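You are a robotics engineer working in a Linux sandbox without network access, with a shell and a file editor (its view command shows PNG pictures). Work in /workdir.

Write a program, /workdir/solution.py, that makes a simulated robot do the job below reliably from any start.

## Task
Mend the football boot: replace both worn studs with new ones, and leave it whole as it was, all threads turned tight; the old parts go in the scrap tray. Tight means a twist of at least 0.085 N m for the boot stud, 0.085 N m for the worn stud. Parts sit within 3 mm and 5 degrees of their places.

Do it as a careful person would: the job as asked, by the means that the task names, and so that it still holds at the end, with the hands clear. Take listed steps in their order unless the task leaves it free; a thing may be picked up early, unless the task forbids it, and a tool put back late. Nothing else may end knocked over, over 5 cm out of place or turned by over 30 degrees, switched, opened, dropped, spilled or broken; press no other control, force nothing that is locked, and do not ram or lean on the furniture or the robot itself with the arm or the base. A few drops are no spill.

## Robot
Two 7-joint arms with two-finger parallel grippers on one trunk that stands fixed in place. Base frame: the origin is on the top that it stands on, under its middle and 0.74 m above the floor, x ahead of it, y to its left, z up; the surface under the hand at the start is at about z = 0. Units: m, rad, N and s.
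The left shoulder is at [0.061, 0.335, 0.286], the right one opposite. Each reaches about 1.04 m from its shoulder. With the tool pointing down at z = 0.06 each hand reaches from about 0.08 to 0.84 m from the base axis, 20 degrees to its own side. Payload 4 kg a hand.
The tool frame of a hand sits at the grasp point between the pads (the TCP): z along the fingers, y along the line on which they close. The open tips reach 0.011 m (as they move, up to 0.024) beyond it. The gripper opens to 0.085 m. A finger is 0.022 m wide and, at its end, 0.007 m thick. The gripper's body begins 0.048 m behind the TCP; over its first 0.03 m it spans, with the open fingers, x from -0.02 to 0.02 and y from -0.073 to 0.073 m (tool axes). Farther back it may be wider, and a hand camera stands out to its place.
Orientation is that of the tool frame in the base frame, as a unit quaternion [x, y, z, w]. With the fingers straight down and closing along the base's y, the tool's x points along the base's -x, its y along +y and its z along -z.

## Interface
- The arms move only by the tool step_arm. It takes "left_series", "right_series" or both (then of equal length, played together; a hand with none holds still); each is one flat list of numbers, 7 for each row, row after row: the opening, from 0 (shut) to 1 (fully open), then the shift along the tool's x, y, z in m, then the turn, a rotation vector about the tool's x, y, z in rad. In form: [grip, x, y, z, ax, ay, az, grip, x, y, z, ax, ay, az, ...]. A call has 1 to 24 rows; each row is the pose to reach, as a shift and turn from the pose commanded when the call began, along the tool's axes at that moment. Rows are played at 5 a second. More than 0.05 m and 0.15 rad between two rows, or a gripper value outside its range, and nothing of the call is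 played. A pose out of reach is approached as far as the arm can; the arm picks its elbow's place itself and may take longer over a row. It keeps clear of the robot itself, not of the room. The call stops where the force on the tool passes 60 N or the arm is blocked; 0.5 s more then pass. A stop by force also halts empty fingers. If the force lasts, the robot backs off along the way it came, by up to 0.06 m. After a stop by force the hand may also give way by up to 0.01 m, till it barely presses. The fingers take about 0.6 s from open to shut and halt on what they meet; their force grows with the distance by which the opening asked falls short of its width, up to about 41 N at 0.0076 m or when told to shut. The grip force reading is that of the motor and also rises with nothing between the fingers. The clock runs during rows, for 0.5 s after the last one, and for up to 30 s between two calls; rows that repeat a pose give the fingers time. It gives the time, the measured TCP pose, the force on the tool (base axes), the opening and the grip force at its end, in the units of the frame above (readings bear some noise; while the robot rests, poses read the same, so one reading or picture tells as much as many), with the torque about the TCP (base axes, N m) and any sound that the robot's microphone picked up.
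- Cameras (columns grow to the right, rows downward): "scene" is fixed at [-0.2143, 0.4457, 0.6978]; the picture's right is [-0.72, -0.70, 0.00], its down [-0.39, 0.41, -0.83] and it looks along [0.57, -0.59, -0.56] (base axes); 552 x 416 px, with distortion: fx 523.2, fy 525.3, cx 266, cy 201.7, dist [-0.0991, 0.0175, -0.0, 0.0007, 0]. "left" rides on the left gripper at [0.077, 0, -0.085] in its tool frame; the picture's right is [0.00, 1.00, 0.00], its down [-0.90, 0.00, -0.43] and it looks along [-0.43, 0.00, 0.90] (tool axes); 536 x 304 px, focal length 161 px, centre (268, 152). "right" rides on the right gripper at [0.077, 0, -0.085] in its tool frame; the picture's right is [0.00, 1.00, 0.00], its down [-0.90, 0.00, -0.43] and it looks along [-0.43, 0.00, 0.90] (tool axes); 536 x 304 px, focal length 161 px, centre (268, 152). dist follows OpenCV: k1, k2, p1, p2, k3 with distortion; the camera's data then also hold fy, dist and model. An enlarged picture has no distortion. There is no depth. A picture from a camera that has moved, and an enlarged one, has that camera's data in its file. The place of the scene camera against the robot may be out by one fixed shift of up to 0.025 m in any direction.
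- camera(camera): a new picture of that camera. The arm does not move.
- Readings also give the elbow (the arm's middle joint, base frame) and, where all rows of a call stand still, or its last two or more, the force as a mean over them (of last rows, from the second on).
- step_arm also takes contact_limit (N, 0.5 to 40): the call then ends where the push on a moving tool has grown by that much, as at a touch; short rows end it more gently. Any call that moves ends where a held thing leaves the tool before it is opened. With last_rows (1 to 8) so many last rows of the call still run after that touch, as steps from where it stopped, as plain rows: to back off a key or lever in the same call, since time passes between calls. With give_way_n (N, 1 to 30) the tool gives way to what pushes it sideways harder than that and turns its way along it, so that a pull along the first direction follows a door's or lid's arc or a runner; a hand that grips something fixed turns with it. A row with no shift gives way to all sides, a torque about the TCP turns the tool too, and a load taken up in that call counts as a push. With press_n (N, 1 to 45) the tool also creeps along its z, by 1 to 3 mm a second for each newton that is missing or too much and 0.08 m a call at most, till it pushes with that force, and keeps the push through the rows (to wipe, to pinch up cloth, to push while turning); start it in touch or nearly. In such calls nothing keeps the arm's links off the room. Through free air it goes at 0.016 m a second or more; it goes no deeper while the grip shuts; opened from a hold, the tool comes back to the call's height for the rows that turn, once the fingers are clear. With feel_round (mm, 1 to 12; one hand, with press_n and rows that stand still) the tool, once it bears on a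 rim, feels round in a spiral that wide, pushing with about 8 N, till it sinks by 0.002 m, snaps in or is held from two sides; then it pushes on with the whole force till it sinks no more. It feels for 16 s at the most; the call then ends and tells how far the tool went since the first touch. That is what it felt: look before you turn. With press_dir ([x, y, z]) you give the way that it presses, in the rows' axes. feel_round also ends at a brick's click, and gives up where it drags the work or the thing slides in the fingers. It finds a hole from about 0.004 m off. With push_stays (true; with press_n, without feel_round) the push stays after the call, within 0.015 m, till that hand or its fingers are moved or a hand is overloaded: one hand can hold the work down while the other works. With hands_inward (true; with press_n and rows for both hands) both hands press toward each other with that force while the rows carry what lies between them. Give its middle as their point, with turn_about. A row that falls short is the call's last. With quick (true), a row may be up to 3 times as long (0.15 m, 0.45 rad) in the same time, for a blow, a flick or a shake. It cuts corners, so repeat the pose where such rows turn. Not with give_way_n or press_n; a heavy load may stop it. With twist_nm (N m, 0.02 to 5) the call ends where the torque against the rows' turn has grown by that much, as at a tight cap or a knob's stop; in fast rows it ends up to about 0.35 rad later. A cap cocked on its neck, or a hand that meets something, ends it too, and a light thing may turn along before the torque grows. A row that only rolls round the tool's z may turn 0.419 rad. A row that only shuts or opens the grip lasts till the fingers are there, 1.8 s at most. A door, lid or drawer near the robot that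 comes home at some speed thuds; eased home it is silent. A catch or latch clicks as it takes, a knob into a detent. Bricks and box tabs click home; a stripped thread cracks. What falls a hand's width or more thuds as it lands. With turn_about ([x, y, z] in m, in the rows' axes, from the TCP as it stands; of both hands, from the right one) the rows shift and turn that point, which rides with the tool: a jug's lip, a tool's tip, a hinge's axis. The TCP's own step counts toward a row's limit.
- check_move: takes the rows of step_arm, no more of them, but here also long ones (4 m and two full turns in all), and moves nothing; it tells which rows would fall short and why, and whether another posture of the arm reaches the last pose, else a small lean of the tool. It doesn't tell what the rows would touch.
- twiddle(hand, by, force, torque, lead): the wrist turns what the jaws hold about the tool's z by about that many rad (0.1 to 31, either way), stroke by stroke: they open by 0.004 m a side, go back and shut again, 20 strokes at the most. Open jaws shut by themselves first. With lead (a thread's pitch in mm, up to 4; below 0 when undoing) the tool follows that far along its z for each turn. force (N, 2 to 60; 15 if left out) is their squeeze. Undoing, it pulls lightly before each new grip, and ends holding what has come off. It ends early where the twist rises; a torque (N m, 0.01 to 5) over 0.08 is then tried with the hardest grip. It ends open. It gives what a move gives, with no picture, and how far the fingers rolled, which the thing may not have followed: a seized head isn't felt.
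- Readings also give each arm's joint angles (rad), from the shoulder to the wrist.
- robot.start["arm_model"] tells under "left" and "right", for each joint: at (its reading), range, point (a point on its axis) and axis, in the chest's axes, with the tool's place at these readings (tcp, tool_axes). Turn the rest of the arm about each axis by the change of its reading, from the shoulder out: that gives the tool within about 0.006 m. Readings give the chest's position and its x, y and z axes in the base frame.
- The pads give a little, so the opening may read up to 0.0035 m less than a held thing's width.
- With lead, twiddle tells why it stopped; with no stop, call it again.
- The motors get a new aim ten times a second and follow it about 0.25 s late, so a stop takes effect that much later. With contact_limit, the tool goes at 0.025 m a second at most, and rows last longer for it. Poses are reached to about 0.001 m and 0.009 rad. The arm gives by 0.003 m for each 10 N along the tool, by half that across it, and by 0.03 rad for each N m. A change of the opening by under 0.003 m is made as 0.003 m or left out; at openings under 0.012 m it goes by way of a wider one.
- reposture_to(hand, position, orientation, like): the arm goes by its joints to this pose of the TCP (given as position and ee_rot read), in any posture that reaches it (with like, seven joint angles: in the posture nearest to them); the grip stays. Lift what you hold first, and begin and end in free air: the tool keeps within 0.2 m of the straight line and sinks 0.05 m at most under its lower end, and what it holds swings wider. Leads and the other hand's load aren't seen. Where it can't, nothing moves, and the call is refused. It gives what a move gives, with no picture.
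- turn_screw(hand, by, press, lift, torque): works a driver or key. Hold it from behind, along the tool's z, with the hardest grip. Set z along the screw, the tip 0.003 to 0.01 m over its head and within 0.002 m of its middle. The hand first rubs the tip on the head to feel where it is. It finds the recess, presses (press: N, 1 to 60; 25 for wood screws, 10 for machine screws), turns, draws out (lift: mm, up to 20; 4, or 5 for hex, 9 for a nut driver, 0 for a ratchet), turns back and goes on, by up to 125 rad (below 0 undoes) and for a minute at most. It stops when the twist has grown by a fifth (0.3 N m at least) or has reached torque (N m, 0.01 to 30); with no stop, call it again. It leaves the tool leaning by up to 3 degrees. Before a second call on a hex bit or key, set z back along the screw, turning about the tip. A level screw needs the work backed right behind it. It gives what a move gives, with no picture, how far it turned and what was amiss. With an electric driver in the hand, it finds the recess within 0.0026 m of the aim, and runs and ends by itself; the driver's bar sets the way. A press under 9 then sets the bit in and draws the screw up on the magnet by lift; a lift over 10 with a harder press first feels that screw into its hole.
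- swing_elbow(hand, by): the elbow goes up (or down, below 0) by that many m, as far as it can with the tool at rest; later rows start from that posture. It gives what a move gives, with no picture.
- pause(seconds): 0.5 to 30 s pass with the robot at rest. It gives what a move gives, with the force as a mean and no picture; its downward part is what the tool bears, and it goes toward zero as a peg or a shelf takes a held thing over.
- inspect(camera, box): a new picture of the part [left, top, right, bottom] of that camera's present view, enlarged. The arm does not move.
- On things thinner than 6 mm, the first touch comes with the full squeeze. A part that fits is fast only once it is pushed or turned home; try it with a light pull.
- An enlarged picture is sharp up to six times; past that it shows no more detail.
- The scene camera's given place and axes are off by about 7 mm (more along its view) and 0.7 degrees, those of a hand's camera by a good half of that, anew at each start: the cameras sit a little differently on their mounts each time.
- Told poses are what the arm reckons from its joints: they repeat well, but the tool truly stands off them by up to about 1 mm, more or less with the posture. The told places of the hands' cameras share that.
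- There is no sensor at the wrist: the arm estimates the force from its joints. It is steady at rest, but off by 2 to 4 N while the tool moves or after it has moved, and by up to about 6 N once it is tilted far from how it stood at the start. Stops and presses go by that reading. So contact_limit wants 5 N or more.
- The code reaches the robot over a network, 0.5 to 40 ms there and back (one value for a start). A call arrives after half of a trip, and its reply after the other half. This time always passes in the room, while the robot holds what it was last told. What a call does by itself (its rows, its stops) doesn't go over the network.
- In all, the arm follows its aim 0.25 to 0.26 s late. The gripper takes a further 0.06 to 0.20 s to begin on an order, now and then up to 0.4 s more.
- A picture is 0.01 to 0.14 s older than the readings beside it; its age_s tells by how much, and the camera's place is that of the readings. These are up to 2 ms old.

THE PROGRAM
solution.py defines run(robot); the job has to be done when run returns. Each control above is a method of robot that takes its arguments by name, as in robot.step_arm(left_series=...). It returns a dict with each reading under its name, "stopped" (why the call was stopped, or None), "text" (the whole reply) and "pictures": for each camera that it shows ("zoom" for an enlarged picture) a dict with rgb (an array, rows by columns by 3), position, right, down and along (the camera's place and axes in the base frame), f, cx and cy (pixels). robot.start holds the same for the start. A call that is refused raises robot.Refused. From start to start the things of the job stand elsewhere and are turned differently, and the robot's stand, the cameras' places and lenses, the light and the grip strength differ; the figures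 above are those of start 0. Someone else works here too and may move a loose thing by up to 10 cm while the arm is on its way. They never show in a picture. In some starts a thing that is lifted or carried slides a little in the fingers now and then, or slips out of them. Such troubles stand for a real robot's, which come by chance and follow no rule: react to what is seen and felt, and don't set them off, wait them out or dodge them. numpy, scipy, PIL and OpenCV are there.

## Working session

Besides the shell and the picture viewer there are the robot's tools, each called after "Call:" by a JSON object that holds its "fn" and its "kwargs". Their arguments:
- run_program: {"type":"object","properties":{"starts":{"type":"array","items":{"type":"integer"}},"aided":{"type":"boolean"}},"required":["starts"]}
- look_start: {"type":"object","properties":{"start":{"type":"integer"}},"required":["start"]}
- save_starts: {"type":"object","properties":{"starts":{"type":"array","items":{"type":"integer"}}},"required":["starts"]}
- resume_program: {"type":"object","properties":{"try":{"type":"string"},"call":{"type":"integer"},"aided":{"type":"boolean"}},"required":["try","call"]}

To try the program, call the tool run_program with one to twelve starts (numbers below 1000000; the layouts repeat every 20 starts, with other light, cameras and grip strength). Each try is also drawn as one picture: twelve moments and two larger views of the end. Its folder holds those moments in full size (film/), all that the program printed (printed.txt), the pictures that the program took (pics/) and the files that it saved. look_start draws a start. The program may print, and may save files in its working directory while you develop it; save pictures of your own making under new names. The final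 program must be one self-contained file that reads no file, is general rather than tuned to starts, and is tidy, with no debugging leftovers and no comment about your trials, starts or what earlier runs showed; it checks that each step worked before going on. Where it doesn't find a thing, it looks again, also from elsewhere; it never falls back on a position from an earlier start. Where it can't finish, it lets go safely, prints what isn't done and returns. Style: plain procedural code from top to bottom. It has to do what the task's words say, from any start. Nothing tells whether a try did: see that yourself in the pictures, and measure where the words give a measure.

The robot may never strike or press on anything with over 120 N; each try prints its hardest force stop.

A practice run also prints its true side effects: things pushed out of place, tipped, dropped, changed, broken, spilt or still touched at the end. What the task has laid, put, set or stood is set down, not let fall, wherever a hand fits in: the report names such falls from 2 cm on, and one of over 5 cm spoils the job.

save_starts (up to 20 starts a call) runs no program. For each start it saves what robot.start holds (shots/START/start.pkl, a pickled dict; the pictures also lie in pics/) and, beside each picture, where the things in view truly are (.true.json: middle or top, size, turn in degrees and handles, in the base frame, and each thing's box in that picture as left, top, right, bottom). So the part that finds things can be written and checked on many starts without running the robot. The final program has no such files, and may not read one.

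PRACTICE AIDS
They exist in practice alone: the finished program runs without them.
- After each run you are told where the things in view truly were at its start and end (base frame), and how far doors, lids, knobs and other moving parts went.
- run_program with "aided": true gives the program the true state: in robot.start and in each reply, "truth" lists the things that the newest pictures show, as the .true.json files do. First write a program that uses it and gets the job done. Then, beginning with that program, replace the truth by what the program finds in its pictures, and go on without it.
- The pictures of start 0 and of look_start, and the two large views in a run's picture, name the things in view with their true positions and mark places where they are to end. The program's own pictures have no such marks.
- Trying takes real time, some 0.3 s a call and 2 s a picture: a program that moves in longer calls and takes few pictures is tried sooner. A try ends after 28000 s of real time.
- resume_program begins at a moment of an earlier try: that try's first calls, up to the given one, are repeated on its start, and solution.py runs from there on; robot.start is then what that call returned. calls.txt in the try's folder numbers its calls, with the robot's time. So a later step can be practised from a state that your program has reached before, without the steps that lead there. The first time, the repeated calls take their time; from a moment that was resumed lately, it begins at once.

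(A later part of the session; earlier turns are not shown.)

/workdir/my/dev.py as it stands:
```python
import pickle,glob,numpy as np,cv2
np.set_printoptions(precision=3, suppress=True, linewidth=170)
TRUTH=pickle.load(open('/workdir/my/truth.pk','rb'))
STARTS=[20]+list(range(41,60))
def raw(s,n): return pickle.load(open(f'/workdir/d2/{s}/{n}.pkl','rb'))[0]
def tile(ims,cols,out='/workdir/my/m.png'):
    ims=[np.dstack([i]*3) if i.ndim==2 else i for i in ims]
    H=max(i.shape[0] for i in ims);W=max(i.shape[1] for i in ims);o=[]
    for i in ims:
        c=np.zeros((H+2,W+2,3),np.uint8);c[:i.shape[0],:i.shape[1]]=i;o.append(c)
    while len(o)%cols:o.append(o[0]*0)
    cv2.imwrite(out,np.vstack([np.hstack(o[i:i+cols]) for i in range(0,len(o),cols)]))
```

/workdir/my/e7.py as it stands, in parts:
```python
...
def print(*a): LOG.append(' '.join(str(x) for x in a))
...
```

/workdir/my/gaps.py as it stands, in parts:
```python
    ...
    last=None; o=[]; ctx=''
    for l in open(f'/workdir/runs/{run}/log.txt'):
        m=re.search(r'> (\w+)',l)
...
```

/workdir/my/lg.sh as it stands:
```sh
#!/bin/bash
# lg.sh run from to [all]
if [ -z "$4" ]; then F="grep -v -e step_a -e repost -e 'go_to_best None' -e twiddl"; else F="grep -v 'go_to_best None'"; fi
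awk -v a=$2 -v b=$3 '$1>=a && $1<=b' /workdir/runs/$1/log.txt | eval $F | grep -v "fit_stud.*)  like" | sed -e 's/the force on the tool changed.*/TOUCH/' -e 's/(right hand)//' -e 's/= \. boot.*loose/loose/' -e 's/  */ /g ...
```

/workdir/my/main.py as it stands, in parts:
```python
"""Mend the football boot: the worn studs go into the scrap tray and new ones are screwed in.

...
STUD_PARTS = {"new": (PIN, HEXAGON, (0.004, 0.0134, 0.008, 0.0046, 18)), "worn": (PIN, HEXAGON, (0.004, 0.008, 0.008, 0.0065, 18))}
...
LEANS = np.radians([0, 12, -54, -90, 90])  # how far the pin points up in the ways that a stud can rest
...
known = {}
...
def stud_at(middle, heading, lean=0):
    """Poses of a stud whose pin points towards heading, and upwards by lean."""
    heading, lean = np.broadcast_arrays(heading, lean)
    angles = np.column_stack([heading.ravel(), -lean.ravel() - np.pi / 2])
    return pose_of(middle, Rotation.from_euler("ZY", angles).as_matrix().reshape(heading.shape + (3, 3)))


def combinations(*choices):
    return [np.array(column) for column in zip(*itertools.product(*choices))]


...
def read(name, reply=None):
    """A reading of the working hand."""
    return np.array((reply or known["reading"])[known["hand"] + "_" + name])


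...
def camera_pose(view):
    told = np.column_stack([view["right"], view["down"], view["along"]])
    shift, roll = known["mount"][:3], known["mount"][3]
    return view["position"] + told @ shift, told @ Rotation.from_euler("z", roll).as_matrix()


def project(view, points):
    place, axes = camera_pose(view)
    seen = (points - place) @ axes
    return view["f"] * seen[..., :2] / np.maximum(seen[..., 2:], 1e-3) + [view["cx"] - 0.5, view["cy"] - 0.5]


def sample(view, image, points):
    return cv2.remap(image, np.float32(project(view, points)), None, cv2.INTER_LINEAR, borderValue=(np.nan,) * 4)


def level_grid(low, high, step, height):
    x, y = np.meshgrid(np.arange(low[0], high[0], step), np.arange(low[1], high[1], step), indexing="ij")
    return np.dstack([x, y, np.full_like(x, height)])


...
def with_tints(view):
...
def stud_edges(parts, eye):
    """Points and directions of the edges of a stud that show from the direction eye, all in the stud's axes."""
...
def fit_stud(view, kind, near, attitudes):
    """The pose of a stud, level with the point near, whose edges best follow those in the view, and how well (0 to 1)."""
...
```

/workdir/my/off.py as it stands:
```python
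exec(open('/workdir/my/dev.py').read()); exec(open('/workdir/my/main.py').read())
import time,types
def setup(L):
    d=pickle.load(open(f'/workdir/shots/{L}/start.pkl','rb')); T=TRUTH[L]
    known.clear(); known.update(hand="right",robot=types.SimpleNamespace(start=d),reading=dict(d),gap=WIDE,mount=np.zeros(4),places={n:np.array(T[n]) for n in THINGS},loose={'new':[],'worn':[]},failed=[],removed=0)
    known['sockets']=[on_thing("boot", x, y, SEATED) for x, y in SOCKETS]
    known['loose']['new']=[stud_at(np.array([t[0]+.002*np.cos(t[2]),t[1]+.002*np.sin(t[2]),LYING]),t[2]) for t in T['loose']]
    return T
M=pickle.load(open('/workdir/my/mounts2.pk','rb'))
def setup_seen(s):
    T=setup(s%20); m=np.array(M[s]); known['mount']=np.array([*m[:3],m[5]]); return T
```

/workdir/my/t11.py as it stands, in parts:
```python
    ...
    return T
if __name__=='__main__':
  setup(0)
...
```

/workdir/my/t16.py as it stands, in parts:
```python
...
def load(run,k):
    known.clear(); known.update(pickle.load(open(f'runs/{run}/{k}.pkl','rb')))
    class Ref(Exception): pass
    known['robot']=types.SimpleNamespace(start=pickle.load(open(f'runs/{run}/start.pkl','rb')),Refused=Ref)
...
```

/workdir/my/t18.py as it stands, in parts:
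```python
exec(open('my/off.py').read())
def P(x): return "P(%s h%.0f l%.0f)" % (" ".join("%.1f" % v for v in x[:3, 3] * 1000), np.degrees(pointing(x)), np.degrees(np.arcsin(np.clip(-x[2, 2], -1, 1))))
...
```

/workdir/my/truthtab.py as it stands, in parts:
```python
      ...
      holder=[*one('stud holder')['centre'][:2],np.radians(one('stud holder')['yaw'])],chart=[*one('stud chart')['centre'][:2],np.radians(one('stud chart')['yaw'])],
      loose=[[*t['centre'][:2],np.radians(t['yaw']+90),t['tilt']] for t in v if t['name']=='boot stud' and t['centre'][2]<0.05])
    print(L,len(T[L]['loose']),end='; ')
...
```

```bash
cd /workdir/my; W=170 ./lg.sh 021_start28 107 116 all; W=170 ./lg.sh 021_start28 143 153 all; W=170 ./lg.sh 021_start28 219 236 all; echo; W=170 ./lg.sh 021_start31 34 65 all
```

```text
107 210 < survey loose P(253.9 -276.4 8.0 h-18 l-0) P(250.2 222.9 12.0 h-152 l-0)
107 210 > take P(253.9 -276.4 8.0 h-18 l-0) new
108 215 - step_a 280.1 -270.4 339.7 g28.0 F [-0.2, 1.1, -0.1] 
109 220 - repost 264.0 -252.0 124.4 g28.0 F [0.7, 0.0, 1.5] 
109 220 < go_to_best [0.2539 -0.2764 0.0080] . = 2661 of 3456 room 16 tool P(255.8 -276.9 27.6 h72 l75) q [ 0.6 0.3 0. 2.3 0.2 0.8 -2.7]
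110 220 < fit_stud new [0.2539 -0.2764 0.0080] = (P(256.8 -272.5 8.0 h-20 l-0),0.567) TRUE boot [0.253, -0.272, 0.008] y-107.0 t90 like 0.84 0.13
111 222 - step_a 267.5 -248.8 124.3 g28.0 F [-0.8, -1.4, 0.1] 
112 225 - step_a 261.6 -266.2 56.8 g27.6 F [0.4, -0.1, 1.7] 
113 225 < fit_stud new [0.2568 -0.2725 0.0080] = (P(256.0 -272.6 8.0 h-16 l-0),0.486) TRUE boot [0.253, -0.272, 0.008] y-107.0 t90 like 0.72 0.16
114 228 - step_a 257.9 -271.5 36.0 g28.0 F [-0.7, 0.5, 2.8] stopped in row 9 : TOUCH
115 229 - step_a 259.7 -270.3 42.0 g28.0 F [0.1, -0.4, -0.7] 
116 233 - step_a 264.6 -247.6 124.5 g28.0 F [-1.1, -0.9, 0.0] 
116 233 < take = False 
116 233 > survey . new 0.025
143 272 < survey loose P(252.2 -276.1 8.0 h-18 l-0) P(206.6 124.2 24.0 h-104 l-54) P(249.6 221.6 12.0 h-152 l-0)
143 272 > take P(252.2 -276.1 8.0 h-18 l-0) new
144 279 - step_a 359.9 -329.8 320.3 g27.6 F [0.6, 0.5, 2.0] 
145 285 - repost 294.0 -232.4 194.6 g27.6 F [-0.5, -0.7, 2.7] 
146 286 - repost 261.4 -254.2 124.8 g27.6 F [-0.9, 1.5, -0.2] 
146 286 < go_to_best [0.2522 -0.2761 0.0080] . = 885 of 3456 room 15 tool P(253.5 -278.5 28.2 h-108 l75) q [0.6 0.3 0. 2.3 0.2 0.8 0.5]
147 286 < fit_stud new [0.2522 -0.2761 0.0080] = (P(253.8 -275.5 8.0 h-16 l12),0.591) TRUE boot [0.252, -0.272, 0.008] y-106.0 t102 like 0.82 0.04
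148 288 - step_a 262.4 -252.4 124.7 g27.6 F [0.5, 1.1, 1.3] 
149 291 - step_a 257.7 -270.8 56.9 g27.6 F [-0.2, -1.0, 2.7] 
150 291 < fit_stud new [0.2538 -0.2755 0.0080] = (P(254.4 -276.2 8.0 h-16 l12),0.566) TRUE boot [0.252, -0.272, 0.008] y-106.0 t102 like 0.84 0.04
151 294 - step_a 256.1 -276.9 37.3 g27.6 F [0.2, 0.8, 4.2] stopped in row 8 : TOUCH
152 295 - step_a 257.2 -274.9 43.3 g27.6 F [-0.8, -1.3, -1.2] 
153 299 - step_a 262.3 -253.9 125.6 g27.6 F [0.0, -1.0, -2.0] 
153 299 < take = False 
153 299 > take P(206.6 124.2 24.0 h-104 l-54) new
219 403 < survey loose P(256.6 -276.5 8.0 h-18 l-0) P(485.2 245.8 97.0 h134 l-0) P(249.9 221.9 12.0 h-152 l-0)
219 403 > take P(256.6 -276.5 8.0 h-18 l-0) new
220 410 - step_a 359.9 -329.9 319.8 g27.6 F [0.4, -1.6, 0.5] 
221 414 - repost 211.7 -307.6 377.7 g27.6 F [1.2, -0.5, -0.5] 
222 416 - repost 283.2 -333.1 243.7 g27.6 F [-1.3, -0.3, 0.1] 
223 418 - repost 260.8 -349.7 102.4 g27.6 F [-1.4, -0.7, 0.4] 
223 418 < go_to_best [0.2566 -0.2765 0.0080] . = 2789 of 3456 room 15 tool P(258.8 -285.4 26.5 h92 l50) q [-0.8 0.6 0. 2.3 -0.6 0.9 -0.2]
224 418 < fit_stud new [0.2566 -0.2765 0.0080] = (P(258.4 -270.2 8.0 h-16 l-0),0.623) TRUE boot [0.255, -0.273, 0.008] y-104.0 t90 like 0.65 0.01
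225 423 - repost 231.1 -307.0 101.9 g27.6 F [-1.3, -2.6, -0.7] 
226 425 - repost 268.9 -241.7 123.5 g27.6 F [-0.4, -0.9, 0.5] 
226 425 < go_to_best [0.2584 -0.2702 0.0080] . = 888 of 3456 room 5 tool P(261.4 -266.8 27.0 h-106 l75) q [ 0.6 0.3 -0. 2.3 0.2 0.8 0.5]
227 425 < fit_stud new [0.2584 -0.2702 0.0080] = (P(256.7 -276.3 8.0 h-14 l-0),0.594) TRUE boot [0.255, -0.273, 0.008] y-104.0 t90 like 0.90 0.03
228 428 - repost 272.0 -257.9 124.5 g27.6 F [-1.1, 1.6, -0.7] 
228 428 < go_to_best [0.2567 -0.2763 0.0080] . = 693 of 3456 room 12 tool P(257.2 -278.9 28.2 h-124 l75) q [ 0.5 0.3 -0. 2.3 0.2 0.8 0.4]
229 428 < fit_stud new [0.2567 -0.2763 0.0080] = (P(256.6 -275.8 8.0 h-16 l-0),0.622) TRUE boot [0.255, -0.273, 0.008] y-104.0 t90 like 0.87 0.03
230 430 - step_a 271.6 -257.5 124.5 g27.6 F [0.3, 0.5, 1.0] 
231 433 - step_a 261.2 -271.3 57.6 g27.6 F [-0.2, 0.2, 1.9] 
232 433 < fit_stud new [0.2566 -0.2758 0.0080] = (P(256.8 -276.6 8.0 h-16 l-0),0.625) TRUE boot [0.255, -0.273, 0.008] y-104.0 t90 like 0.85 0.03
233 436 - step_a 257.9 -278.0 35.3 g28.0 F [-1.1, 0.3, 5.7] 
234 438 - step_a 258.0 -277.5 34.7 g28.0 F [0.6, 0.5, 3.9] stopped in row 5 : TOUCH
235 438 - step_a 258.9 -277.6 41.5 g27.6 F [0.5, 1.1, -0.7] 
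236 442 - step_a 272.8 -257.5 125.2 g27.6 F [2.0, -0.9, -0.5] 
236 442 < take = False 
236 442 > take P(485.2 245.8 97.0 h134 l-0) new
236 442 < go_to_best [0.4852 0.2458 0.0970] . = None 
236 442 < take = False 
236 442 > survey . new 0.025

 34 57 < survey loose P(241.6 58.6 8.0 h108 l12) P(248.2 -114.1 8.0 h-140 l-0) P(343.2 120.5 24.0 h-46 l-54)
 34 57 > take P(248.2 -114.1 8.0 h-140 l-0) new
 35 64 - step_a 280.0 -269.9 340.0 g27.7 F [-1.6, 0.3, 0.1] 
 36 68 - repost 246.9 -231.1 261.5 g27.7 F [-0.4, -1.7, 0.9] 
 37 70 - repost 198.0 -165.4 209.5 g27.7 F [-1.0, -1.6, -1.7] 
 38 73 - repost 199.3 -88.0 113.3 g27.7 F [-1.0, -2.6, 0.4] 
 38 73 < go_to_best [0.2482 -0.1141 0.0080] . = 1141 of 3456 room -4 tool P(242.6 -113.0 27.3 h150 l60) q [ 1.6 0.5 0. 2.2 0.6 0.8 -2.6]
 39 73 < fit_stud new [0.2482 -0.1141 0.0080] = (P(242.4 -110.9 8.0 h-136 l-0),0.527) TRUE boot [0.245, -0.109, 0.008] y132.0 t90 like 0.87 0.11
 40 76 - repost 201.4 -101.2 121.2 g27.7 F [-2.8, 1.4, -0.1] 
 40 76 < go_to_best [0.2424 -0.1109 0.0080] . = 1231 of 3456 room 4 tool P(234.1 -110.3 27.3 h164 l70) q [ 1.4 0.3 -0. 2.4 0.6 0.6 -2.2]
 41 76 < fit_stud new [0.2424 -0.1109 0.0080] = (P(241.9 -111.0 8.0 h-138 l-0),0.516) TRUE boot [0.245, -0.109, 0.008] y132.0 t90 like 0.83 0.13
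 42 78 - step_a 200.8 -99.5 120.9 g27.7 F [-2.9, 1.6, 0.0] 
 43 81 - step_a 223.5 -107.2 55.5 g27.7 F [-2.0, 0.2, 0.4] 
 44 84 - step_a 232.5 -108.9 33.4 g27.7 F [-2.3, -0.4, 0.0] 
 45 86 - step_a 233.5 -109.7 28.4 g27.7 F [-0.9, 0.7, 2.1] 
 46 87 - step_a 233.8 -108.8 32.5 g15.6 F [-1.3, 2.0, 14.3] 
 47 88 - step_a 231.1 -111.1 34.2 g15.2 F [-0.2, 1.4, 1.5] 
 48 89 - step_a 230.4 -111.6 40.1 g4.6 F [-1.7, 0.4, 14.8] stopped in row 1 : the force on the tool passed its limit at 60 N (the readings are from after the
 49 93 - step_a 202.2 -99.7 116.9 g4.6 F [-0.6, -1.3, -3.3] 
 49 93 < take = False 
 49 93 > take P(343.2 120.5 24.0 h-46 l-54) new
 50 94 - step_a 202.2 -99.8 116.7 g28.1 F [-0.5, -1.1, -3.0] 
 51 98 - repost 211.7 -48.4 288.3 g28.1 F [0.3, -0.2, -2.3] 
 52 101 - repost 317.3 75.1 265.2 g28.1 F [-0.8, -0.8, -1.6] 
 53 104 - repost 389.6 139.2 133.3 g28.1 F [-2.0, -1.1, 0.9] 
 53 104 < go_to_best [0.3432 0.1205 0.0240] . = 687 of 3456 room 5 tool P(351.2 122.0 43.4 h-156 l65) q [ 0.9 1.1 -0. 0.6 -0.2 1.8 -0.5]
 54 104 < take = False 
 54 104 > take P(241.6 58.6 8.0 h108 l12) new
 55 110 - repost 335.4 135.5 278.1 g28.1 F [-1.0, -1.6, -1.4] 
 56 114 - repost 207.9 72.3 372.9 g28.1 F [-1.1, 1.5, -2.9] 
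 57 116 - repost 204.7 49.3 121.0 g28.1 F [-0.7, -0.4, -0.2] 
 57 116 < go_to_best [0.2416 0.0586 0.0080] . = 882 of 3456 room -4 tool P(237.3 59.3 27.3 h18 l70) q [ 1.4 0.4 -0. 2.1 0.6 0.5 1.5]
 58 116 < fit_stud new [0.2416 0.0586 0.0080] = (P(241.9 59.5 8.0 h108 l12),0.581) TRUE boot [0.238, 0.058, 0.008] y-1.0 t102 like 0.86 0.02
 59 118 - step_a 204.7 49.3 121.3 g28.1 F [-0.8, -0.4, -0.2] 
 60 121 - step_a 228.1 56.3 55.4 g28.1 F [-2.5, -0.4, 0.8] 
 61 121 < fit_stud new [0.2419 0.0595 0.0080] = (P(241.8 59.7 8.0 h108 l12),0.492) TRUE boot [0.238, 0.058, 0.008] y-1.0 t102 like 0.92 0.02
 62 124 - step_a 236.6 60.6 34.8 g28.1 F [-3.1, -0.7, 3.1] 
 63 125 - step_a 236.4 60.5 34.8 g28.1 F [-3.6, -0.6, 0.4] stopped in row 4 : TOUCH
 64 126 - step_a 233.9 59.1 41.2 g28.1 F [-1.7, -1.0, -2.4] 
 65 130 - step_a 204.2 49.7 121.3 g28.1 F [-0.3, -1.2, -2.1] 
 65 130 < take = False 
 65 130 > survey . new 0.025
```

```bash
cd /workdir; cat > my/t20.py <<'E'
exec(open('my/off.py').read())
import sys,re
def loadp(run,n):
    pics,reading,mount,truth=pickle.load(open(f'runs/{run}/p{n:03d}.pkl','rb'))
    k=sorted(glob.glob(f'runs/{run}/k*_fetch.pkl')+glob.glob(f'runs/{run}/k*_discard.pkl'))[0]
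    known.clear(); known.update(pickle.load(open(k,'rb'))); known.update(mount=mount,reading=reading)
    return with_tints(pics['zoom']),truth
def true_studs(truth):
    T=truth['things'] if isinstance(truth,dict) else truth; o=[]
    for t in T:
        if 'centre' in t and t['name'] in('boot stud','worn stud'):
            lean=np.radians(t['tilt']-90); st=stud_at(np.array(t['centre']),np.radians(t['yaw']+90),lean)
            st[:3,3]-=st[:3,2]*(0.00235 if t['name']=='boot stud' else -0.00035); o.append(st)
    return o
def draw(view,stud,col,im,kind='new',z=1):
    eye=camera_pose(view)[0]-stud[:3,3]; p,d=stud_edges(STUD_PARTS[kind],eye@stud[:3,:3]/np.linalg.norm(eye))
    for u,v in project(view,p@stud[:3,:3].T+stud[:3,3]): cv2.circle(im,(int((u+.5)*z*16),int((v+.5)*z*16)),16,col,-1,cv2.LINE_AA,4)
def nearof(run,n):
    for l in open(f'runs/{run}/log.txt'):
        m=re.match(r'\s*(\d+)\s+\d+\s+< fit_stud (\w+) \[(.*?)\]',l)
        if m and int(m[1])==n: return m[2],np.array(m[3].split(),float)
if __name__=='__main__':
  ims=[]
  for a in sys.argv[1:]:
    run,n=a.split(':'); n=int(n); view,truth=loadp(run,n); kind,near=nearof(run,n)
    att=combinations(np.radians(np.arange(0,360,10)),LEANS)
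    st,sc=fit_stud(view,kind,near,stud_at(near,*att)[:,:3,:3])
    u,v=project(view,st[:3,3]); z=2
    im0=cv2.resize(view['rgb'][...,::-1],None,fx=z,fy=z,interpolation=cv2.INTER_CUBIC); im=im0.copy(); draw(view,st,(0,0,255),im,kind,z)
    x0=int(np.clip(u*z-150,0,im.shape[1]-300)); y0=int(np.clip(v*z-150,0,im.shape[0]-300))
    for i in(im0,im):
        c=i[y0:y0+300,x0:x0+300].copy(); cv2.putText(c,'%s %.2f'%(a[-8:],sc),(3,15),0,.5,(0,255,255),1); ims.append(c)
  tile(ims,6)
E
python my/t20.py 021_start31:58 021_start31:61 021_start20:282 021_start20:285 021_start20:322 021_start32:152 021_start32:155 021_start32:83 021_start28:110
```

```text
(no output)
```

View /workdir/my/m.png

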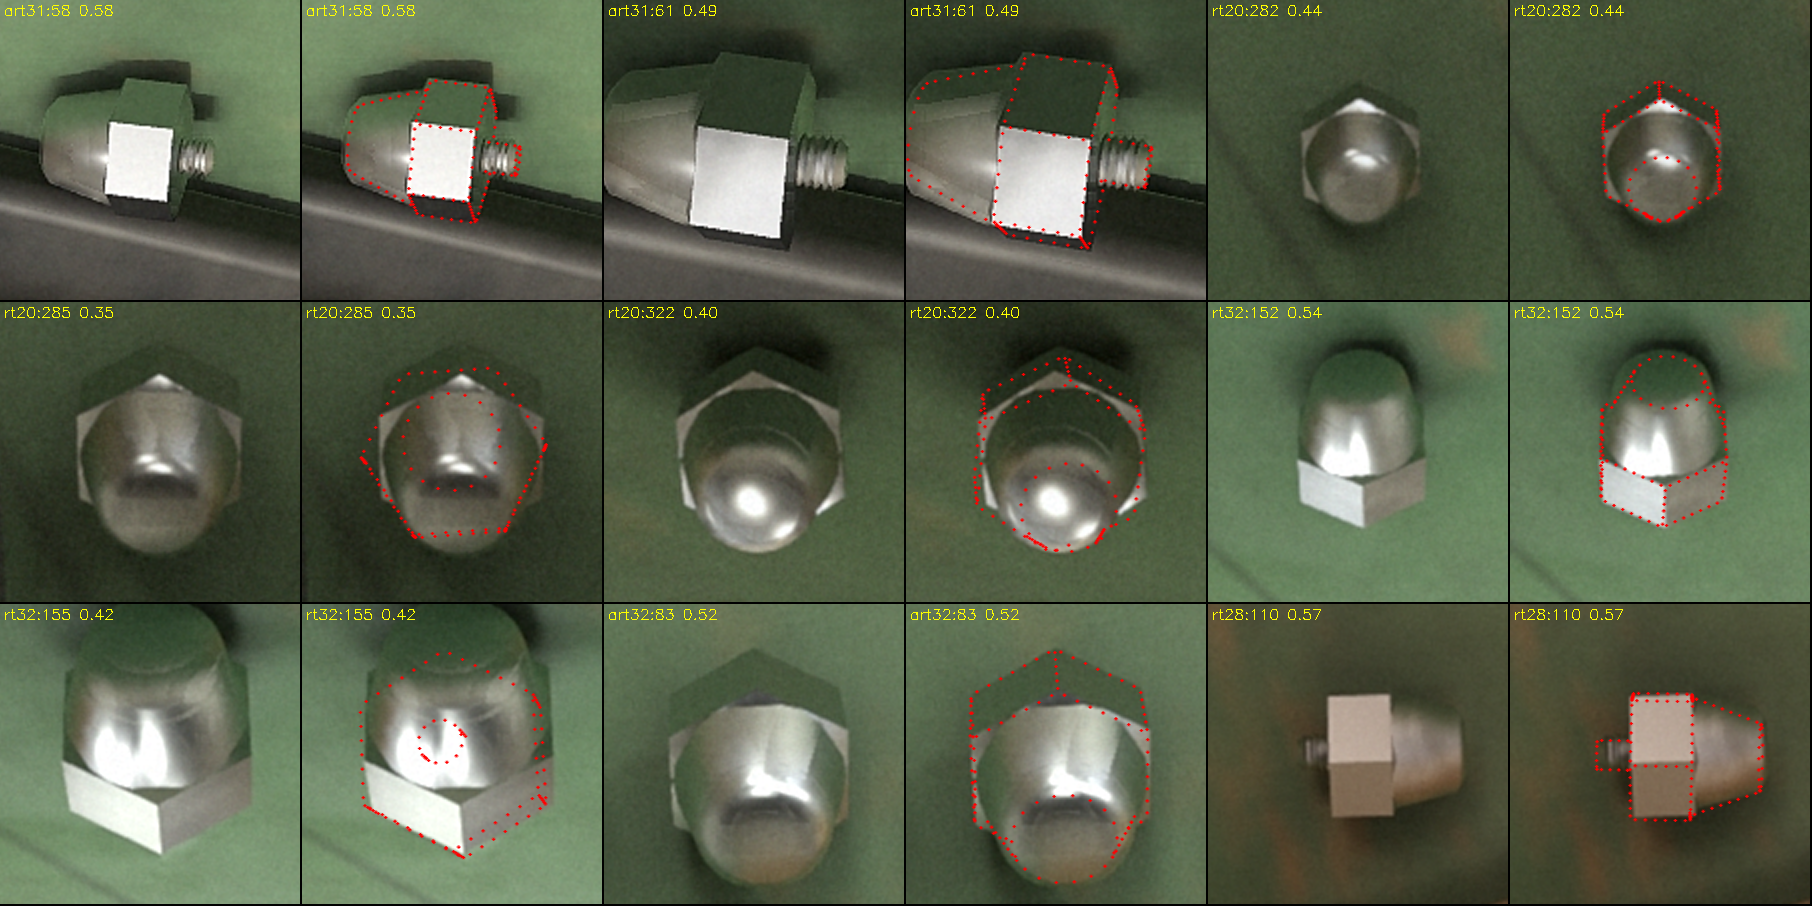

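```bash
cd /workdir; cat > my/t21.py <<'E'
exec(open('my/t20.py').read().split("if __name__")[0])
import os
out={}
for run in sorted(os.listdir('runs')):
    if run<'015' or not os.path.exists(f'runs/{run}/start.pkl') or run[:3] in('016','018','019','020'): continue
    rows=[]
    for l in open(f'runs/{run}/log.txt'):
        m=re.match(r'\s*(\d+)\s+\d+\s+< fit_stud (\w+) \[(.*?)\] = \(P\((\S+) (\S+) (\S+) h(\S+) l(\S+)\),(\S+)\) TRUE (\w+) \[(.*?)\] y(\S+) t(\S+)',l)
        if not m or float(m[9])<.42: continue
        n=int(m[1]); est=np.array([m[4],m[5],m[6]],float)/1000; lean=float(m[8]); tilt=float(m[13])
        if abs(tilt-90-lean)>15: continue
        st=stud_at(np.array(m[11].split(','),float),np.radians(float(m[7])),np.radians(lean)); true=st[:3,3]-st[:3,2]*(0.00235 if m[10]=='boot' else -0.00035)
        pics,reading,mount,truth=pickle.load(open(f'runs/{run}/p{n:03d}.pkl','rb')); view=pics['zoom']
        known['mount']=mount; pl,ax=camera_pose(view)
        a,b=(est-pl)@ax,(true-pl)@ax
        e=(a[:2]/a[2]*b[2]-b[:2])*1000
        tool=Rotation.from_quat(reading['right_ee_rot']).as_matrix()
        rows.append((n,b[2],b[0]/b[2],b[1]/b[2],*e,*(est-true)*1000,np.degrees(np.arctan2(tool[1,0],tool[0,0]))))
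    rows=np.array(rows); out[run]=rows
    print(run,'mount',mount*1000,'true?',np.array(M.get(int(run[9:]),[0]))*1000)
    for lo,hi in((0,.17),(.17,.26),(.26,.6)):
        r=rows[(rows[:,1]>lo)&(rows[:,1]<=hi)]
        if len(r): print('   range',r[:,1].mean().round(2),len(r),'img',r[:,2:4].mean(0),'cam err',r[:,4:6].mean(0),'+-',r[:,4:6].std(0),'world',r[:,6:9].mean(0))
E
python my/t21.py
```

```text
015_start10 mount [ 0.039 -2.433 -4.511 -2.728] true? [0]
   range 0.21 14 img [-0.003 -0.056] cam err [-0.696  0.124] +- [1.026 0.953] world [-1.203 -0.455  0.037]
   range 0.42 8 img [ 0.117 -0.263] cam err [-2.41  -0.045] +- [0.721 1.144] world [-2.623 -0.877 -0.305]
017_start27 mount [-4.056  2.441  5.393  2.551] true? [0]
   range 0.17 1 img [ 0.035 -0.034] cam err [0.41  3.174] +- [0. 0.] world [ 3.2  -0.4   0.65]
   range 0.21 5 img [ 0.011 -0.078] cam err [1.103 0.771] +- [0.709 0.613] world [ 0.653 -1.211  0.13 ]
   range 0.32 1 img [ 0.024 -0.781] cam err [0.571 5.01 ] +- [0. 0.] world [4.011 0.601 0.   ]
017_start31 mount [ 1.137 -3.085 -0.54   1.962] true? [0]
   range 0.2 5 img [-0.007 -0.01 ] cam err [0.334 1.6  ] +- [1.14 0.52] world [-0.016 -0.597  0.23 ]
   range 0.38 4 img [ 0.145 -0.381] cam err [-1.805  4.263] +- [0.817 0.435] world [ 3.802 -2.112 -0.159]
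017_start32 mount [-5.178 -2.268  5.874  0.084] true? [0]
   range 0.17 2 img [0.031 0.023] cam err [-1.292  0.766] +- [0.901 0.292] world [-0.6   0.75  0.65]
   range 0.21 32 img [ 0.026 -0.08 ] cam err [-1.584  1.196] +- [0.672 1.259] world [ 0.014  1.346 -0.214]
   range 0.45 8 img [ 0.147 -0.077] cam err [0.373 1.074] +- [2.022 0.577] world [ 1.329  0.601 -0.183]
017_start39 mount [ 0.66  -3.101  3.421 -0.023] true? [0]
   range 0.2 7 img [-0.002 -0.058] cam err [-1.515  1.601] +- [1.156 1.361] world [-2.038 -1.462  0.186]
   range 0.35 2 img [-0.103 -0.595] cam err [-4.01  -0.266] +- [0.38  0.093] world [-0.229 -4.013  0.   ]
021_start20 mount [ 1.522  1.797 -8.35   0.019] true? [ 1.033  1.841 -8.384  0.     0.    -0.063]
   range 0.16 9 img [-0.014  0.063] cam err [ 0.959 -0.768] +- [1.111 1.182] world [-0.065  1.472 -0.228]
   range 0.23 20 img [-0.009 -0.091] cam err [ 1.142 -1.037] +- [1.154 1.06 ] world [ 0.201  1.064 -0.176]
   range 0.46 12 img [-0.141 -0.079] cam err [ 3.336 -1.183] +- [1.366 1.991] world [ 1.564  1.856 -0.172]
021_start28 mount [ 4.172 -0.681  0.904 14.667] true? [0]
   range 0.15 8 img [-0.018  0.072] cam err [-0.201  1.265] +- [0.958 0.883] world [ 0.783 -0.226 -0.257]
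   range 0.22 15 img [-0.021 -0.077] cam err [-0.461  1.226] +- [0.797 0.85 ] world [ 0.329  0.047 -0.209]
   range 0.37 18 img [-0.133 -0.42 ] cam err [-2.678  0.836] +- [1.019 1.403] world [-0.753 -2.85  -0.109]
021_start31 mount [ 0.725 -3.096 -0.221 -0.002] true? [0]
   range 0.15 11 img [0.006 0.08 ] cam err [-1.508  1.704] +- [0.669 0.915] world [ 2.001 -1.23  -0.355]
   range 0.22 30 img [-0.007 -0.07 ] cam err [-1.059  2.47 ] +- [1.014 1.026] world [ 0.461 -1.742 -0.313]
   range 0.4 16 img [ 0.21  -0.281] cam err [-2.74   4.245] +- [0.494 0.507] world [ 3.993 -2.975 -0.281]
021_start32 mount [-4.916 -2.357  5.816  3.494] true? [0]
   range 0.15 7 img [0.035 0.093] cam err [-0.855  0.658] +- [0.5   1.521] world [-0.949 -1.755 -0.168]
   range 0.21 12 img [ 0.021 -0.072] cam err [-0.726  0.57 ] +- [0.569 0.826] world [-0.279  0.411 -0.169]
   range 0.44 4 img [-0.112 -0.115] cam err [-0.536  0.909] +- [0.149 0.262] world [ 1.009 -0.667 -0.122]
```

```bash
cd /workdir; cat > my/t22.py <<'E'
import re,sys,numpy as np,glob,collections
R=collections.defaultdict(list)
for f in [g for a in sys.argv[1:] for g in glob.glob(f'runs/{a}*/log.txt')]:
    ctx=''
    for l in open(f):
        m=re.search(r'> (\w+)',l)
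        if m: ctx=m[1]
        m=re.match(r'\s*(\d+)\s+\d+\s+< fit_stud (\w+) \[(.*?)\] = \(P\((\S+) (\S+) (\S+) h(\S+) l(\S+)\),(\S+)\)(.*) like (\S+) (\S+)',l)
        if not m: continue
        kind=m[2]; like=float(m[11] if kind=='new' else m[12]); true=('TRUE boot' if kind=='new' else 'TRUE worn') in m[10]
        if like<.45 and not true: continue
        raw=float(m[9])+.1*abs(np.sin(np.radians(float(m[8]))))
        R[(kind,'survey' if ctx=='survey' else 'near',true,abs(float(m[8]))>20)].append((round(raw,2),like,f[5:-8][-2:],m[1],m[4],m[5],m[6]))
for k in sorted(R):
    v=sorted(R[k],reverse=not k[2]); print(k,len(v),np.percentile([x[0] for x in v],[10,50,90]).round(2),[' '.join(map(str,x)) for x in v[:5]])
E
python my/t22.py 021 017 015
python - <<'E'
exec(open('/workdir/my/off.py').read())
T=setup_seen(20); ims=[]
for n in range(4):
    d=pickle.load(open(sorted(glob.glob('/workdir/runs/021_start20/p0*.pkl'))[n],'rb')); v=d[0]['right']
    g=level_grid((0.22,-0.16),(0.385,0.16),0.0005,0.018); ims.append(np.nan_to_num(sample(v,np.float32(v['rgb'][...,::-1]),g)).astype(np.uint8))
tile(ims,2)
E
```

```text
('new', 'near', False, False) 34 [0.26 0.3  0.37] ['0.4 0.95 10 757 343.7 48.1 24.0', '0.4 0.91 10 512 255.1 51.3 24.0', '0.39 0.96 10 759 343.9 48.6 24.0', '0.38 0.98 10 579 254.7 176.9 24.0', '0.35 0.98 10 577 254.1 177.7 24.0']
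('new', 'near', False, True) 22 [0.36 0.45 0.51] ['0.58 0.97 10 508 257.2 45.4 24.0', '0.52 0.96 10 972 242.7 57.1 24.0', '0.51 0.96 10 834 244.1 55.9 24.0', '0.51 0.96 10 832 244.8 55.4 24.0', '0.51 0.92 10 739 249.5 48.1 24.0']
('new', 'near', True, False) 141 [0.52 0.59 0.67] ['0.44 0.82 32 344 395.0 298.1 8.0', '0.44 0.94 32 155 397.7 -222.4 8.0', '0.46 0.94 32 150 402.1 -214.1 8.0', '0.47 0.87 32 390 450.9 179.6 8.0', '0.48 0.87 32 376 450.4 179.5 8.0']
('new', 'near', True, True) 38 [0.45 0.55 0.64] ['0.39 0.83 20 503 349.2 -293.3 8.0', '0.42 0.76 31 216 355.8 -273.6 8.0', '0.42 0.89 31 397 355.1 -271.4 8.0', '0.44 0.86 20 285 350.5 -296.9 8.0', '0.45 0.87 20 399 349.4 -297.9 8.0']
('new', 'survey', False, False) 493 [0.24 0.33 0.4 ] ['0.48 0.91 10 870 246.6 -224.8 8.0', '0.48 0.85 31 85 218.9 -309.1 8.0', '0.48 0.75 31 86 -10.1 211.5 8.0', '0.48 0.72 10 80 521.9 153.6 8.0', '0.48 0.68 10 625 520.8 148.9 8.0']
('new', 'survey', False, True) 229 [0.33 0.46 0.52] ['0.6 0.97 10 544 339.9 174.2 24.0', '0.57 0.97 10 545 260.5 55.2 24.0', '0.56 0.97 20 304 347.6 130.5 24.0', '0.56 0.96 10 867 262.2 55.9 24.0', '0.55 0.92 10 715 342.5 50.9 24.0']
('new', 'survey', True, False) 59 [0.45 0.53 0.63] ['0.38 0.65 20 217 340.9 -140.1 8.0', '0.39 0.67 20 76 337.9 -141.8 8.0', '0.42 0.84 31 63 247.9 -113.4 8.0', '0.43 0.96 28 338 257.2 -277.4 8.0', '0.43 0.98 28 122 252.2 -276.1 8.0']
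('new', 'survey', True, True) 17 [0.52 0.55 0.62] ['0.49 0.6 20 389 334.9 200.9 12.0', '0.51 0.95 27 66 309.6 -207.8 8.0', '0.52 0.92 20 333 350.9 -294.4 8.0', '0.53 0.81 31 113 164.2 -380.5 8.0', '0.53 0.92 20 295 349.6 -294.1 8.0']
('worn', 'near', False, False) 10 [0.16 0.17 0.28] ['0.41 0.69 32 35 488.6 179.2 8.0', '0.27 0.48 10 56 192.6 61.3 8.0', '0.26 0.49 10 33 192.6 60.7 8.0', '0.18 0.75 31 32 157.2 173.9 8.0', '0.17 0.83 31 56 157.6 183.5 8.0']
('worn', 'near', False, True) 7 [0.14 0.19 0.3 ] ['0.38 0.48 27 36 393.2 80.6 8.0', '0.25 0.81 32 220 159.9 184.2 8.0', '0.21 0.69 32 100 158.9 178.1 8.0', '0.19 0.77 39 33 106.9 129.9 8.0', '0.16 0.85 28 84 107.2 182.2 8.0']
('worn', 'near', True, False) 1 [0.45 0.45 0.45] ['0.45 0.98 39 32 218.9 157.6 12.0']
('worn', 'near', True, True) 19 [0.64 0.66 0.79] ['0.59 0.93 31 37 285.9 103.2 128.0', '0.63 0.97 31 55 267.9 265.9 12.0', '0.64 0.91 31 13 333.5 -28.4 128.0', '0.64 0.98 31 31 267.6 218.2 12.0', '0.64 0.99 39 56 265.5 155.2 12.0']
```

View /workdir/my/m.png

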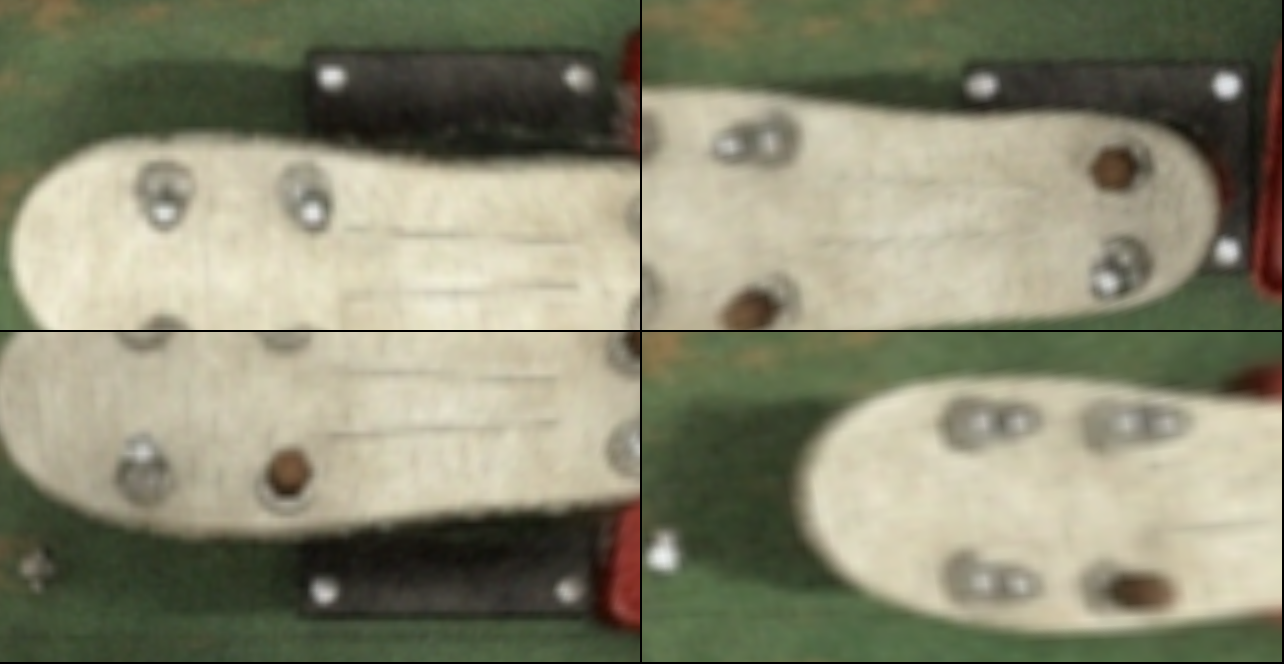

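```bash
cd /workdir; python - <<'E'
import re,glob,numpy as np,pickle
T=pickle.load(open('my/truth.pk','rb'))
for f in sorted(glob.glob('runs/02[1]*/log.txt')+glob.glob('runs/017*/log.txt')+glob.glob('runs/015*/log.txt')):
    s=int(f.split('start')[1].split('/')[0]); t=T[s%20]
    for l in [l for l in open(f) if '< survey' in l][:3:2]:
        o=[]
        for n in('boot','tray','holder','chart'):
            m=re.search(n+r' \[(.*?)\]',l)
            if m:
                e=np.array(m[1].split(),float)-t[n]; o.append('%s %.1f %.1f %.1f'%(n,e[0]*1e3,e[1]*1e3,(np.degrees(e[2])+90)%180-90))
        print(s,' | '.join(o))
E
sed -n 1,200p runs/017_start32/log.txt | grep -e twidd -e unscrew -e scrap -e grip_on | cut -c1-200
```

```text
10 boot -2.0 -2.0 0.0 | tray -4.0 -4.0 2.0 | holder -1.0 -1.0 0.0 | chart -4.0 2.0 0.5
10 boot -2.0 -2.0 0.0 | tray -4.0 -4.0 2.0 | holder -1.0 1.0 0.0 | chart -4.0 2.0 0.5
27 boot 4.0 -2.0 0.0 | tray 5.0 -3.0 0.0 | holder 3.0 1.0 0.0 | chart 4.0 -2.0 0.0
31 boot 0.0 -2.0 0.0 | tray 3.0 -3.0 0.0 | holder 0.0 -3.0 2.0 | chart 6.0 2.0 1.5
31 boot 0.0 -2.0 0.0 | tray 3.0 -5.0 0.0 | holder 0.0 -3.0 0.5 | chart 4.0 2.0 1.5
32 boot 0.0 0.0 0.0 | tray -1.0 -1.0 1.5 | holder 1.0 3.0 0.0 | chart 1.0 4.0 1.0
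32 boot 0.0 0.0 0.0 | tray -1.0 -1.0 1.5 | holder 1.0 3.0 0.0 | chart 3.0 4.0 1.0
39 boot -2.0 2.0 0.0 | tray -2.0 -3.0 1.0 | holder 1.0 3.0 0.0 | chart 2.0 -1.0 0.0
20 boot 2.0 0.0 -1.5 | tray 3.0 0.0 -1.5 | holder 3.0 3.0 0.0 | chart 2.0 1.0 -0.5
20 boot 2.0 0.0 -1.5 | tray 3.0 2.0 0.0 | holder 3.0 3.0 0.0 | chart -6.0 5.0 2.5
28 boot 2.0 0.0 0.0 | tray 3.0 -3.0 -1.5 | holder -1.0 1.0 -1.5 | chart -2.0 -4.0 1.5
28 boot 2.0 0.0 0.0 | tray 3.0 -3.0 -1.5 | holder -1.0 1.0 -1.5 | chart -2.0 -4.0 1.5
31 boot 0.0 -2.0 0.0 | tray 1.0 -3.0 0.0 | holder 0.0 -1.0 2.0 | chart 6.0 4.0 1.5
31 boot 0.0 -2.0 0.0 | tray 1.0 -5.0 0.0 | holder 0.0 -3.0 3.5 | chart 4.0 4.0 1.5
32 boot 0.0 0.0 0.0 | tray 1.0 -1.0 0.0 | holder 1.0 3.0 0.0 | chart 1.0 2.0 1.0
32 boot 0.0 0.0 0.0 | tray 1.0 -1.0 0.0 | holder 1.0 3.0 0.0 | chart 1.0 2.0 1.0
 11   22   > grip_on [0.2830 0.1040 0.1280] worn 0.128
 17   36   < grip_on = True 
 17   36   > unscrew 30
 18  113    - twiddl 283.6 104.0 151.8 g26.9 F [-0.2, 2.2, 1.4] -16.93 
 19  181    - twiddl 283.5 104.4 153.4 g24.9 F [-0.9, -0.2, 0.7] -12.566 
 20  200    - twiddl 283.5 104.4 158.7 g16.0 F [-0.8, -0.3, 0.7] -3.142 it has come off its thread and is still held
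 21  203   < unscrew = True 
 21  203   > scrap
 35  223   < scrap = None 
 35  223   > grip_on [0.3350 -0.0280 0.1280] worn 0.128
 41  233   < grip_on = True 
 41  233   > unscrew 30
 42  295    - twiddl 335.3 -28.3 150.7 g24.9 F [-0.5, 0.1, 1.9] -11.013 
 43  364    - twiddl 335.4 -28.3 152.2 g24.9 F [0.4, 0.4, 0.8] -12.566 
 44  414    - twiddl 335.6 -28.3 158.3 g16.0 F [-1.9, 0.3, 1.0] -9.425 it has come off its thread and is still held
 45  418   < unscrew = True 
 45  418   > scrap
 58  440   < scrap = None 
```

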